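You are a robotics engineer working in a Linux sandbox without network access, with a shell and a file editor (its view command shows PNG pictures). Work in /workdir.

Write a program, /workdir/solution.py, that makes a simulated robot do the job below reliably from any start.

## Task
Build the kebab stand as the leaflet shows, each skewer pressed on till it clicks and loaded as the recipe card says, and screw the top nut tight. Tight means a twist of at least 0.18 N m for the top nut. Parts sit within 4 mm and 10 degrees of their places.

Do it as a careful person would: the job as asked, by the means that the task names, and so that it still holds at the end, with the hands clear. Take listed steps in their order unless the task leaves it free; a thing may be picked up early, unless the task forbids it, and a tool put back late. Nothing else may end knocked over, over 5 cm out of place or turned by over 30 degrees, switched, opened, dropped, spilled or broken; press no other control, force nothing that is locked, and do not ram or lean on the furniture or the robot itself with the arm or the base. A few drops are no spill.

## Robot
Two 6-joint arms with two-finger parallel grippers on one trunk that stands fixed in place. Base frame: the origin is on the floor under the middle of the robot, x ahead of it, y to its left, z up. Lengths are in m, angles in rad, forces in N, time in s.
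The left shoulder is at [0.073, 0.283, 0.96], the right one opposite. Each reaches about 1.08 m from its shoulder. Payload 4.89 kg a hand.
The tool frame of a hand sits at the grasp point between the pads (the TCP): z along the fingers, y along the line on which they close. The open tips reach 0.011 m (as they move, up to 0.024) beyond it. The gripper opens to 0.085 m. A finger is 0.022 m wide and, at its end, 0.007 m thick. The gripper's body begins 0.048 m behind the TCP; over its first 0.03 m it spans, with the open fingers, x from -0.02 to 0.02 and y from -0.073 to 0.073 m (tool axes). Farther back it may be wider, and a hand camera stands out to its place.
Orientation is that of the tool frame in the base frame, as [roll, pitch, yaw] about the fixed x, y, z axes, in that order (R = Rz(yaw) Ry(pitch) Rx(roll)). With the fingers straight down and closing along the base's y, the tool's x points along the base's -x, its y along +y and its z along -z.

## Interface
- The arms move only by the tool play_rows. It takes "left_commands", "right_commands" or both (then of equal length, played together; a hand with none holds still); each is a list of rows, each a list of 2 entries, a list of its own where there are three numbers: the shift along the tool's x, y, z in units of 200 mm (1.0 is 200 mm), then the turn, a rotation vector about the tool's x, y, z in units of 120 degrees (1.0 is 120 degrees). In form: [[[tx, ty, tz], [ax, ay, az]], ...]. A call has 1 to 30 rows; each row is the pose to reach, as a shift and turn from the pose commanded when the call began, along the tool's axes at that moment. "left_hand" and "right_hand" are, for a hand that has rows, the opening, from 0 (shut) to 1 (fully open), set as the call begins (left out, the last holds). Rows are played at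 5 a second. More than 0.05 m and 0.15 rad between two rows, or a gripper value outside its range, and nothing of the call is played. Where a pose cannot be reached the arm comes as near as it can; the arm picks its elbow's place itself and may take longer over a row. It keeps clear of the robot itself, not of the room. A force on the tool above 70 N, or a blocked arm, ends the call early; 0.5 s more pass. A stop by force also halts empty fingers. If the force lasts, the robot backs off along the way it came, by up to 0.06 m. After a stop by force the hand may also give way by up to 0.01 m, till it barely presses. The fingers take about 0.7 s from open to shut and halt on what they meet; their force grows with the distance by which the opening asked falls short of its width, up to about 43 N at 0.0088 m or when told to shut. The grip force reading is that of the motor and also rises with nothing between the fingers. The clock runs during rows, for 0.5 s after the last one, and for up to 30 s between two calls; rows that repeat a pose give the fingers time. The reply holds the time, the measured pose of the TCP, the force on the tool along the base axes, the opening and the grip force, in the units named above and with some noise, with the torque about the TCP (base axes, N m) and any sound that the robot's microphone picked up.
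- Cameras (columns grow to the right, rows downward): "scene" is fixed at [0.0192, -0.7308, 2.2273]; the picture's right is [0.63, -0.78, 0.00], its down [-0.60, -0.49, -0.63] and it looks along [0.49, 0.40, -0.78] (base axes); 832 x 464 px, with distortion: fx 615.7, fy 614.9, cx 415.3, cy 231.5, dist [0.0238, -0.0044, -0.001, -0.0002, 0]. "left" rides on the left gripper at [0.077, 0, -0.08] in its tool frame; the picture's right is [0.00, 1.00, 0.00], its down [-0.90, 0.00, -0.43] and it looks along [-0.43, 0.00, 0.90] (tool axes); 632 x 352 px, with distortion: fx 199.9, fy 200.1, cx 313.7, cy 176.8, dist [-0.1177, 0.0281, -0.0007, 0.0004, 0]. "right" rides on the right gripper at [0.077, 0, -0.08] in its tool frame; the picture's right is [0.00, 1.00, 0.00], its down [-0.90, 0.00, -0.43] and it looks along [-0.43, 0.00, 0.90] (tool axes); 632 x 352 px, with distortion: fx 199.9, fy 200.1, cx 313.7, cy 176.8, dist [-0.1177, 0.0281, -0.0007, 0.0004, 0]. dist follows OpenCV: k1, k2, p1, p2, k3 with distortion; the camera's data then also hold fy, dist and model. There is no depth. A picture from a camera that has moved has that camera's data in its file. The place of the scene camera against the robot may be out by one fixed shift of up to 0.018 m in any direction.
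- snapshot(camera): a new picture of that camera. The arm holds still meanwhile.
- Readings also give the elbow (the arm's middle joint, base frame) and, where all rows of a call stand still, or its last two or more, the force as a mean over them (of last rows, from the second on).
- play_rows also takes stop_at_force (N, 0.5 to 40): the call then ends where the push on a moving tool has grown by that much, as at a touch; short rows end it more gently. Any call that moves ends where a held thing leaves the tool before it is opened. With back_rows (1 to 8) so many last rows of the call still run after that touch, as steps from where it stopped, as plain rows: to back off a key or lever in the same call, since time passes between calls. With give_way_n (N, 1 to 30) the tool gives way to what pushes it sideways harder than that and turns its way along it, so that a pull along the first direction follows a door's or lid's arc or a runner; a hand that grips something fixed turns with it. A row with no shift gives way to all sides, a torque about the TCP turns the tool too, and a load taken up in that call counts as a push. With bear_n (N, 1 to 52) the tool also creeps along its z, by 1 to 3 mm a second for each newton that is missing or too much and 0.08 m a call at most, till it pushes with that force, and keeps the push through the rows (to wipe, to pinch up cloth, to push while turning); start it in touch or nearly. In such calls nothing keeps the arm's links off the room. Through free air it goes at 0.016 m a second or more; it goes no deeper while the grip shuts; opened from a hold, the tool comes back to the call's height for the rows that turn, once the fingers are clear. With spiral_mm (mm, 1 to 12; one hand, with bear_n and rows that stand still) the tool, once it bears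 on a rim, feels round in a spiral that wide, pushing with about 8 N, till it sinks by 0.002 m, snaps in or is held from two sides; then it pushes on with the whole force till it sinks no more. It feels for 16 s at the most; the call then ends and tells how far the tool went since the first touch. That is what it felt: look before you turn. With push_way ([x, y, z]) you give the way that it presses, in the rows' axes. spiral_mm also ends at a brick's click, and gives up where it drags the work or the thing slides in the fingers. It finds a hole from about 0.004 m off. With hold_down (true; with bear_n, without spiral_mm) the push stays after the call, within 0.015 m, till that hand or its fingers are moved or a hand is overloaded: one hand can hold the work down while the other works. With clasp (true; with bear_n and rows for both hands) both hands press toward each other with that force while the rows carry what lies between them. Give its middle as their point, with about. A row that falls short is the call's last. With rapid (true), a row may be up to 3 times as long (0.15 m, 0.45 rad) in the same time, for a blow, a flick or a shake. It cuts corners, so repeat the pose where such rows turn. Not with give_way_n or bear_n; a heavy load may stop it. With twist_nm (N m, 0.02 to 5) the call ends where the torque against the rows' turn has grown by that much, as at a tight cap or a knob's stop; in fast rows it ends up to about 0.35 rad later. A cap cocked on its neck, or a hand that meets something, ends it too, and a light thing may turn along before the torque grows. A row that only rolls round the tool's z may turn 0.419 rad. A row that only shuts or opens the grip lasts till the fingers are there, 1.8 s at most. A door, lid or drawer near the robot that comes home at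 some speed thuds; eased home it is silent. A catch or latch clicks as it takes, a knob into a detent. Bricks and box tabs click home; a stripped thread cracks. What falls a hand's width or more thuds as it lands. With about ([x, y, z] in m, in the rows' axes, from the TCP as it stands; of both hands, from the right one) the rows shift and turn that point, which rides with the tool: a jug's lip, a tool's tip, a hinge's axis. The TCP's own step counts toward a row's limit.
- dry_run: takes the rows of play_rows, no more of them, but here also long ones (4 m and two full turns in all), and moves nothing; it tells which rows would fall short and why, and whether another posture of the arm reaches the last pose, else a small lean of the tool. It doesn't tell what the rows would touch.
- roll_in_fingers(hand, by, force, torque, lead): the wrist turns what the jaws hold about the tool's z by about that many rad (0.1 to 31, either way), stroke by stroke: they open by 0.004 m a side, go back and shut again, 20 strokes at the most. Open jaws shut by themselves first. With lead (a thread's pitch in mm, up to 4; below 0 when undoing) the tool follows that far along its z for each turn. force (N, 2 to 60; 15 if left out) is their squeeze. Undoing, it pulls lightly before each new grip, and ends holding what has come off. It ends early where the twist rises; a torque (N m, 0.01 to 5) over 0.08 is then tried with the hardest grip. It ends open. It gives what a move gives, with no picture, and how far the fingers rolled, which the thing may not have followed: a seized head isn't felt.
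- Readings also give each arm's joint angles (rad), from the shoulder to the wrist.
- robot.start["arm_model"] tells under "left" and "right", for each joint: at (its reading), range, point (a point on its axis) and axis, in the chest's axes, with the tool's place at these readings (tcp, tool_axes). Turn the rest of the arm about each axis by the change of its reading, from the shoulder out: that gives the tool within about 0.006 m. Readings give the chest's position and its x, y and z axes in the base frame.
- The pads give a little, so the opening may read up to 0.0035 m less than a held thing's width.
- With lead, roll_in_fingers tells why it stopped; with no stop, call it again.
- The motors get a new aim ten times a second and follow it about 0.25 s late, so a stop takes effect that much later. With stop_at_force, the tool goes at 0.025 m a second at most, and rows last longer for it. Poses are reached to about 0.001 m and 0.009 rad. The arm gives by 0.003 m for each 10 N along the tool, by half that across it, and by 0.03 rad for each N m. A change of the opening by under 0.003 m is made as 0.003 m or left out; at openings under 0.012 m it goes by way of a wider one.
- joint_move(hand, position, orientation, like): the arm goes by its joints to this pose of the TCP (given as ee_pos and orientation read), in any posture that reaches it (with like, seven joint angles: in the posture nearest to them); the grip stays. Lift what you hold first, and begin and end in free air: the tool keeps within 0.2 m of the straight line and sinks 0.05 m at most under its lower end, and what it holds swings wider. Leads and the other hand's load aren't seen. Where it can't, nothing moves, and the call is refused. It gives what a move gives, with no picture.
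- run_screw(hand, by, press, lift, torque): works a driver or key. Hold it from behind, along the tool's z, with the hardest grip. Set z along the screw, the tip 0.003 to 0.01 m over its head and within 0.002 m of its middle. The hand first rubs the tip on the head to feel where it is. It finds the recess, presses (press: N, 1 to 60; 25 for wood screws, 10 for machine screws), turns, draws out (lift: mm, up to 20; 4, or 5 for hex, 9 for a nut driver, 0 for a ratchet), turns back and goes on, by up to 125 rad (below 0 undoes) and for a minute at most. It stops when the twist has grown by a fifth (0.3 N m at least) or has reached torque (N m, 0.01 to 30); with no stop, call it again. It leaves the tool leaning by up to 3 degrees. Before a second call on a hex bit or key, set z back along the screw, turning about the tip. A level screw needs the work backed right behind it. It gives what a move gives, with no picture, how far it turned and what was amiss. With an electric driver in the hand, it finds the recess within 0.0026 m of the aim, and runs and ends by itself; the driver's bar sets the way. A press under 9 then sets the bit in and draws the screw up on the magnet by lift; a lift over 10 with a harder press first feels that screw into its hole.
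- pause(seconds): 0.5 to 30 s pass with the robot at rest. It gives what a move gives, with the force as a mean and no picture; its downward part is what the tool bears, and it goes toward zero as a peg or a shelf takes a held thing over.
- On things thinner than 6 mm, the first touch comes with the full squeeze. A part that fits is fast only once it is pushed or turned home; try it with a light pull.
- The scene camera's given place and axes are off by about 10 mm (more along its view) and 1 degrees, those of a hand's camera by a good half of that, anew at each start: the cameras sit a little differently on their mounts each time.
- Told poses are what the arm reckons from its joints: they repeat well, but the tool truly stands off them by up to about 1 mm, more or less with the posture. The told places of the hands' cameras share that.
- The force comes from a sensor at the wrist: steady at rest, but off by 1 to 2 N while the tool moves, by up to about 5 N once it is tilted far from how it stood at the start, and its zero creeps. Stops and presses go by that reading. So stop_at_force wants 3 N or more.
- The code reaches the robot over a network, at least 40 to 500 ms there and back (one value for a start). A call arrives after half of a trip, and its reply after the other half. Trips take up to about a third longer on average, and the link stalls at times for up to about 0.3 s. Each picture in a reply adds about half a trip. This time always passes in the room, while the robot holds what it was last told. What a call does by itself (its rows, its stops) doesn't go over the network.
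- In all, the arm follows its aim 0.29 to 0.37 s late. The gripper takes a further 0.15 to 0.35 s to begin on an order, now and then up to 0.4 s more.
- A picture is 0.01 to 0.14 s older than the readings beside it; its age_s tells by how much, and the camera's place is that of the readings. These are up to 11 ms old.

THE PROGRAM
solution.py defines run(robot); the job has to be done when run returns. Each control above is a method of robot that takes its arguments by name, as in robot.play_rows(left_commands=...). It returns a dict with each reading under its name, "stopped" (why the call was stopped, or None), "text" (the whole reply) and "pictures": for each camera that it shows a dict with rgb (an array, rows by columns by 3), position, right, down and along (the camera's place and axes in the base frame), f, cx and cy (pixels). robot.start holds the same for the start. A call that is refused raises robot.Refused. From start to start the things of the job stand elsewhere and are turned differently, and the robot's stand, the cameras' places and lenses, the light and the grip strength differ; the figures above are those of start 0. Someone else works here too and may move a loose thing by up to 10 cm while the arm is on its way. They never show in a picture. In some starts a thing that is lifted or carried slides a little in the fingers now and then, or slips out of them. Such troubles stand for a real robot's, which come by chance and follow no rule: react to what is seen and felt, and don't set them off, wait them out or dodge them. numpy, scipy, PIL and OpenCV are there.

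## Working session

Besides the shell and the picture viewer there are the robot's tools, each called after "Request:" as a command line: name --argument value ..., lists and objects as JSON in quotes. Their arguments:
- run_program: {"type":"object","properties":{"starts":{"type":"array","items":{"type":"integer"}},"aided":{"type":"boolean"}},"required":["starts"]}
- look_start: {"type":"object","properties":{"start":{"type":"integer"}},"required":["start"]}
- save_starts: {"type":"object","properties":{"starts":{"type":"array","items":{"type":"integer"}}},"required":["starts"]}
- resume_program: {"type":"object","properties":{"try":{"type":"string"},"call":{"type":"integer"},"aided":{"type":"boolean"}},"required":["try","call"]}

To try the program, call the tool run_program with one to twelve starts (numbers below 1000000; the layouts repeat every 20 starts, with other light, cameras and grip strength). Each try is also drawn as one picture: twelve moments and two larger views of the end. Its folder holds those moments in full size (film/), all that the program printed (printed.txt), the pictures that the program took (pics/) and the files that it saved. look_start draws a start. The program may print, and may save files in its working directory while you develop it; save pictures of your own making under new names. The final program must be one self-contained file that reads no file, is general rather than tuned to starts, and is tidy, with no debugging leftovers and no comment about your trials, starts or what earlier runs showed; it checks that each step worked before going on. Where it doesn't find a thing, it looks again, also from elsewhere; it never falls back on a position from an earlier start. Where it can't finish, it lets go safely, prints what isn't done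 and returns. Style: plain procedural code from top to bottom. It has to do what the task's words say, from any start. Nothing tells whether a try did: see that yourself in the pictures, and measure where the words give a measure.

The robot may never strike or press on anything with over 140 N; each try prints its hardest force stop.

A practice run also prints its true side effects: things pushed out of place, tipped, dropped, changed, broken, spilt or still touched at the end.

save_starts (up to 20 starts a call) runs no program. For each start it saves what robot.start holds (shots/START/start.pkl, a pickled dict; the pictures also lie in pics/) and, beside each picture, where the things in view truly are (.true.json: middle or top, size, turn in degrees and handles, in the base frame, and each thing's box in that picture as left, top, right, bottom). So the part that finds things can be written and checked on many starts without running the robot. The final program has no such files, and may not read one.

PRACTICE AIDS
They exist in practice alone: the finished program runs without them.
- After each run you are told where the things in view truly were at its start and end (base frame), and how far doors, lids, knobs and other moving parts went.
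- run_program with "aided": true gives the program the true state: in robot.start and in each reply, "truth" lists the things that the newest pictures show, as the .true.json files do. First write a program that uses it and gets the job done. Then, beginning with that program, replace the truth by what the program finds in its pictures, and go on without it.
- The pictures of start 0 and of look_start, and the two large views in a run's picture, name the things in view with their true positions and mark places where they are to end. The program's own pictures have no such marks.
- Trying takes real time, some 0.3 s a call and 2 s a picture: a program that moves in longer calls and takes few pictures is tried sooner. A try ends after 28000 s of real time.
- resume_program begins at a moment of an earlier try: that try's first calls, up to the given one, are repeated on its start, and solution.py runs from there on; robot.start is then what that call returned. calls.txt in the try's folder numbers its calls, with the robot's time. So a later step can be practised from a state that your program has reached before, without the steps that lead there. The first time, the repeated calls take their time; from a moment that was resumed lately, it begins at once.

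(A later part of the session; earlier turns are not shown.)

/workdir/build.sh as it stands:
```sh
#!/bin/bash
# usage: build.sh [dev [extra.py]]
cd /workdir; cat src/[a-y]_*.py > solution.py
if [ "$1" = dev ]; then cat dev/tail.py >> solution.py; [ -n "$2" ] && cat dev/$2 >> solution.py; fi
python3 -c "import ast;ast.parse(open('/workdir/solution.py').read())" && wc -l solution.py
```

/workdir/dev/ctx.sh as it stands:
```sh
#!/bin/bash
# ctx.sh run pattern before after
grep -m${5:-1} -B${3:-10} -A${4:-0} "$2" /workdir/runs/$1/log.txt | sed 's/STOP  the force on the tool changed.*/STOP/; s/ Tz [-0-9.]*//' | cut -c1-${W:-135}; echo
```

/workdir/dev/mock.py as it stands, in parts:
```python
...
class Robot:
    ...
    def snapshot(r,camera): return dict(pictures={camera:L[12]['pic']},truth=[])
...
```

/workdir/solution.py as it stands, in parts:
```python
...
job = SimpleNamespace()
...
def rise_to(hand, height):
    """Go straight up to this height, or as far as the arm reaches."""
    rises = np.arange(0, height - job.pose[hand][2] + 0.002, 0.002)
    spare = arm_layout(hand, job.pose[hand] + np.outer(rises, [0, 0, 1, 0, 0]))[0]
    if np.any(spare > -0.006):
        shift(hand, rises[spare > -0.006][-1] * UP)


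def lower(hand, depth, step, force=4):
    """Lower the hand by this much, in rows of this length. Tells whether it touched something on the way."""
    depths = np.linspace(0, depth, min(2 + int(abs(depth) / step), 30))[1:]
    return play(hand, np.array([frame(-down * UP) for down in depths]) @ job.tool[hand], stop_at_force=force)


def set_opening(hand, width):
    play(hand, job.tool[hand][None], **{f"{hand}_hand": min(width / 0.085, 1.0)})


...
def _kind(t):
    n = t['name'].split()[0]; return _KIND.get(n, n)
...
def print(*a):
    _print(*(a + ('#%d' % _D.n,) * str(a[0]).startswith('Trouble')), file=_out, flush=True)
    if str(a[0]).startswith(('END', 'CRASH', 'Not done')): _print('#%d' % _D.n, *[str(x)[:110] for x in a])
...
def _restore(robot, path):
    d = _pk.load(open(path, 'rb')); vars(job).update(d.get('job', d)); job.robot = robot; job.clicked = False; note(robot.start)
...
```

```bash
cd /workdir; W=150 dev/ctx.sh 038_start1017 "have not got the tomato" 5 0; W=150 dev/ctx.sh 038_start1013 "nut slipped" 7 0;  W=150 dev/ctx.sh 038_start1017 "nut slipped" 6 0; W=150 dev/ctx.sh 038_start1027 "#552 RIGHTING" 0 9;  W=150 dev/ctx.sh 038_start1027 "#401 RIGHTING" 0 9; W=150 dev/ctx.sh 038_start1038 "#255 RIGHTING" 0 9
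```

```text
  #740 RIGHTING left [0.904 0.037 0.778] yaw 90 tilt -60 -> yaw 60 tilt -60 at [0.7  0.06] seat 0.740 cost 11.4 1s
  #741 t1887 l hand=0.635 [0.8121 0.0633 0.9702] F [0.0, 0.1, 0.1] w 0.0544 0.1  
  #744 t1900 l stop=3 [0.9034 0.0371 0.7777] F [0.1, -2.4, -0.7] w 0.0544 0.0  
  #745 t1902 l hand=0.4 [0.9036 0.0371 0.778 ] F [0.3, -2.2, 0.7] w 0.0344 23.8  
  #746 t1902 l  [0.9035 0.0372 0.7779] F [0.0, -2.0, -0.5] w 0.0436 0.0 STOP  the held thing left the tool; the com 
Trouble the fingers have not got the tomato #746

  #348 RIGHTING right [0.728 0.066 0.78 ] yaw -60 tilt -38 -> yaw -50 tilt 52 at [0.72 0.08] seat 0.748 cost 1.6 2s
  #349 t869 r hand=0.553 [ 0.4992 -0.4997  1.0485] F [-0.1, -0.6, -0.4] w 0.0472 0.1  
  #353 t889 r stop=3 [0.7272 0.0663 0.7799] F [0.5, 1.3, -2.1] w 0.0472 0.1  
  #354 t890 r hand=0.0 [0.7271 0.0662 0.78  ] F [-0.1, 1.1, -2.2] w 0.0336 40.8  
  #355 t892 r  [0.7271 0.0662 0.78  ] F [-0.1, 1.5, -1.9] w 0.0336 39.6  
  #356 t893 r  [0.7275 0.0662 0.8348] F [-0.3, 0.7, -3.0] w 0.0 25.9 STOP  the held thing left the tool; the com 
  #357 t895 r  [0.7274 0.0662 0.8345] F [-0.1, 1.2, -2.8] w 0.0 25.6  thud, thud
Trouble the nut slipped out of the right hand #357

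  #289 t734 r hand=0.553 [ 0.8987 -0.0812  0.8578] F [-0.2, -0.6, -0.3] w 0.0472 0.0  
  #292 t746 r stop=3 [ 0.8549 -0.0544  0.7772] F [1.4, 0.3, 0.3] w 0.0472 0.2  
  #293 t748 r hand=0.0 [ 0.8549 -0.0544  0.7772] F [1.2, 0.2, 0.6] w 0.0332 32.9  
  #294 t750 r  [ 0.8549 -0.0544  0.7772] F [1.3, 0.2, 0.5] w 0.0332 33.1  
  #299 t760 r stop=4 [0.7001 0.0613 0.7923] F [1.0, 1.3, 0.0] w 0.0 21.1 STOP  the held thing left the tool; the com 
  #300 t762 r  [0.7001 0.0613 0.7924] F [0.8, 1.2, 0.4] w 0.0 20.9  
Trouble the nut slipped out of the right hand #300

  #552 RIGHTING right [ 0.798 -0.456  0.767] yaw 79 tilt -38 -> yaw 80 tilt 58 at [ 0.8  -0.44] seat 0.740 cost 6.1 2s
  #553 t1637 r hand=0.224 [ 0.8442 -0.4636  0.9624] F [-0.2, 0.6, 0.6] w 0.0189 0.1  
  #555 t1648 r stop=3 [ 0.798  -0.4565  0.767 ] F [0.7, 0.8, -0.1] w 0.0189 0.1  
  #556 t1650 r hand=0.0 [ 0.7981 -0.4565  0.767 ] F [0.6, 0.9, 0.0] w 0.0048 29.3  
  #557 t1652 r  [ 0.798  -0.4565  0.767 ] F [0.7, 0.7, 0.0] w 0.0048 29.5  
  #561 t1663 r stop=4 [ 0.7976 -0.4566  0.8006] F [0.0, 0.4, 1.3] w 0.0048 29.6  
  #562 t1665 r stop=3 [ 0.7976 -0.4565  0.7925] F [0.5, 0.9, 2.4] w 0.0048 29.7 STOP
  #563 t1667 r hand=0.224 [ 0.7976 -0.4565  0.7925] F [0.4, 0.8, 2.3] w 0.0189 0.0  
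  #565 t1672 r hand=1.0 [ 0.7974 -0.4564  0.9279] F [-0.4, 1.0, 1.7] w 0.0852 0.0  
  #577 FIND skewer views 6 score 0.98 mid [ 0.841 -0.369  0.748] lean 96 az 69 err [188.5   1.  -63.1] tilt 0 13s

  #401 RIGHTING right [ 0.611 -0.419  0.782] yaw 17 tilt 38 -> yaw 50 tilt -44 at [ 0.8  -0.44] seat 0.740 cost 2.3 1s
  #402 t1156 r hand=0.224 [ 0.7039 -0.428   0.9619] F [-0.6, 0.5, 0.6] w 0.0189 0.0  
  #405 t1171 r stop=3 [ 0.6102 -0.4184  0.7823] F [-0.2, 2.7, 2.6] w 0.0189 0.2  
  #406 t1172 r hand=0.0 [ 0.6102 -0.4185  0.7824] F [-0.2, 2.7, 2.5] w 0.0048 28.8  
  #407 t1174 r  [ 0.6102 -0.4185  0.7824] F [-0.2, 2.4, 2.6] w 0.0048 29.2  
  #412 t1188 r stop=4 [ 0.8092 -0.4291  0.8744] F [0.3, -1.0, -1.3] w 0.0048 28.9  
  #413 t1191 r stop=3 [ 0.8092 -0.4294  0.8642] F [0.5, -0.9, -0.3] w 0.0048 28.7 STOP
  #414 t1192 r hand=0.224 [ 0.8092 -0.4294  0.8642] F [0.6, -0.8, -1.0] w 0.0189 0.0  
  #416 t1196 r hand=1.0 [ 0.8093 -0.4292  0.9276] F [0.3, -1.5, -2.2] w 0.0852 0.1  
  #428 FIND skewer views 6 score 0.89 mid [ 0.816 -0.358  0.748] lean 95 az 79 err [163.9  11.9 -63.1] tilt 0 17s

  #255 RIGHTING right [ 0.937 -0.542  0.771] yaw 79 tilt -45 -> yaw 80 tilt 50 at [ 0.94 -0.52] seat 0.740 cost 3.0 1s
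  #256 t749 r hand=0.224 [ 0.8835 -0.5332  0.9709] F [0.0, 0.0, 0.5] w 0.0192 0.1  
  #258 t760 r stop=3 [ 0.9365 -0.5427  0.771 ] F [-0.5, -1.2, -1.5] w 0.0192 0.1  
  #259 t762 r hand=0.0 [ 0.9365 -0.5427  0.7721] F [-0.6, -1.1, -0.9] w 0.0047 39.9  
  #260 t763 r  [ 0.9365 -0.5427  0.7721] F [-0.6, -1.1, -0.9] w 0.0047 39.8  
  #266 t776 r stop=4 [ 0.9357 -0.5402  0.7931] F [-0.7, 2.3, -0.6] w 0.0047 39.7  
  #267 t779 r stop=3 [ 0.9355 -0.5406  0.7795] F [-0.6, 1.6, 0.2] w 0.0047 39.7 STOP
  #268 t780 r hand=0.224 [ 0.9355 -0.5406  0.7795] F [-0.7, 1.5, 0.2] w 0.0187 0.1  
  #270 t785 r hand=1.0 [ 0.9357 -0.5404  0.9271] F [-0.9, 1.9, -1.1] w 0.0853 0.0  
#284 real 1243 TAKE corn [0.728 0.162 0.748] right tilt 0 yaw 20 -> 20 stand rel 0.821 cost 0.5
```

```bash
cd /workdir; sed -n 409,417p runs/038_start1027/calls.txt | cut -c1-160; cp solution.py /tmp/sol038.py; cat > dev/x4.py <<'E'
def _peek(label):
    for cam in ('right', 'scene'):
        r = job.robot.snapshot(camera=cam)
        for t in r.get('truth') or []:
            if _kind(t) == 'skewer': print(label, cam, t['centre'], t['tilt'], t['yaw'], t['foot_top_z'])
        cv2.imwrite('%s_%s.png' % (label, cam), r['pictures'][cam]['rgb'][..., ::-1])
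def _run(robot):
    _restore(robot, '/workdir/runs/038_start1027/v0401.pk'); job.hand = 'right'; h = 'right'; job.held = None
    _peek('a'); lower(h, 0.026, 0.004); lower(h, 0.022, 0.0015, force=3); _peek('b')
    set_opening(h, 0.019); _peek('c'); rise_to(h, 0.927); _peek('d')
def _verdict(robot): return ''
E
./build.sh dev x4.py
```

```text
409 1181.6 s play_rows
410 1184.0 s play_rows
411 1185.4 s play_rows
412 1187.7 s play_rows
413 1190.6 s play_rows
414 1192.2 s play_rows
415 1194.4 s play_rows
416 1196.3 s play_rows
417 1202.4 s play_rows
1914 solution.py
```

Request:
resume_program --try "038_start1027" --call 411 --aided true

```text
start 1027: the program ran to its end; ended at 1199 s after 12 calls; force stops 0; side effects: none; picture: runs/039_start1027/film.png
truly, at the start (base frame, m): kebab stand middle [0.735, -0.204, 0.826], turned -88.0 degrees; corn wheel middle [0.941, -0.12, 0.753], turned 162.0 degrees; onion round middle [0.789, 0.212, 0.756], turned -102.0 degrees; courgette round middle [0.9, 0.289, 0.749], turned -171.0 degrees; tomato chunk middle [0.884, 0.009, 0.759], turned 5.0 degrees; courgette round middle [0.778, 0.112, 0.757], turned 51.0 degrees; tomato chunk middle [0.96, 0.089, 0.751], turned -96.0 degrees; corn wheel middle [0.589, -0.06, 0.753], turned -87.0 degrees; onion round middle [0.906, 0.203, 0.753], turned -167.0 degrees; onion round middle [0.663, 0.22, 0.756], turned 64.0 degrees; courgette round middle [0.579, 0.114, 0.754], turned 50.0 degrees; tomato chunk middle [0.684, 0.328, 0.751], turned 99.0 degrees; corn wheel middle [0.668, 0.108, 0.761], turned 48.0 degrees; three-armed holder middle [0.764, -0.421, 0.749], turned 8.0 degrees; butter cup middle [0.675, -0.562, 0.751], turned -141.0 degrees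; upright skewer middle [0.652, -0.37, 0.811], turned -86.0 degrees
truly, at the end (base frame, m): kebab stand middle [0.735, -0.204, 0.826], turned -88.0 degrees; corn wheel middle [0.941, -0.12, 0.753], turned 162.0 degrees; onion round middle [0.789, 0.212, 0.756], turned -102.0 degrees; courgette round middle [0.9, 0.289, 0.749], turned -171.0 degrees; tomato chunk middle [0.884, 0.009, 0.759], turned 5.0 degrees; courgette round middle [0.778, 0.112, 0.757], turned 51.0 degrees; tomato chunk middle [0.96, 0.089, 0.751], turned -96.0 degrees; corn wheel middle [0.65, -0.094, 0.753], turned -90.0 degrees; onion round middle [0.906, 0.203, 0.753], turned -167.0 degrees; onion round middle [0.663, 0.22, 0.756], turned 64.0 degrees; courgette round middle [0.579, 0.114, 0.754], turned 50.0 degrees; tomato chunk middle [0.684, 0.328, 0.751], turned 99.0 degrees; corn wheel middle [0.668, 0.108, 0.761], turned 48.0 degrees; three-armed holder middle [0.764, -0.421, 0.749], turned 8.0 degrees; butter cup middle [0.675, -0.562, 0.751], turned -141.0 degrees; upright skewer middle [0.652, -0.37, 0.811], turned -86.0 degrees
#12 END real 852
```

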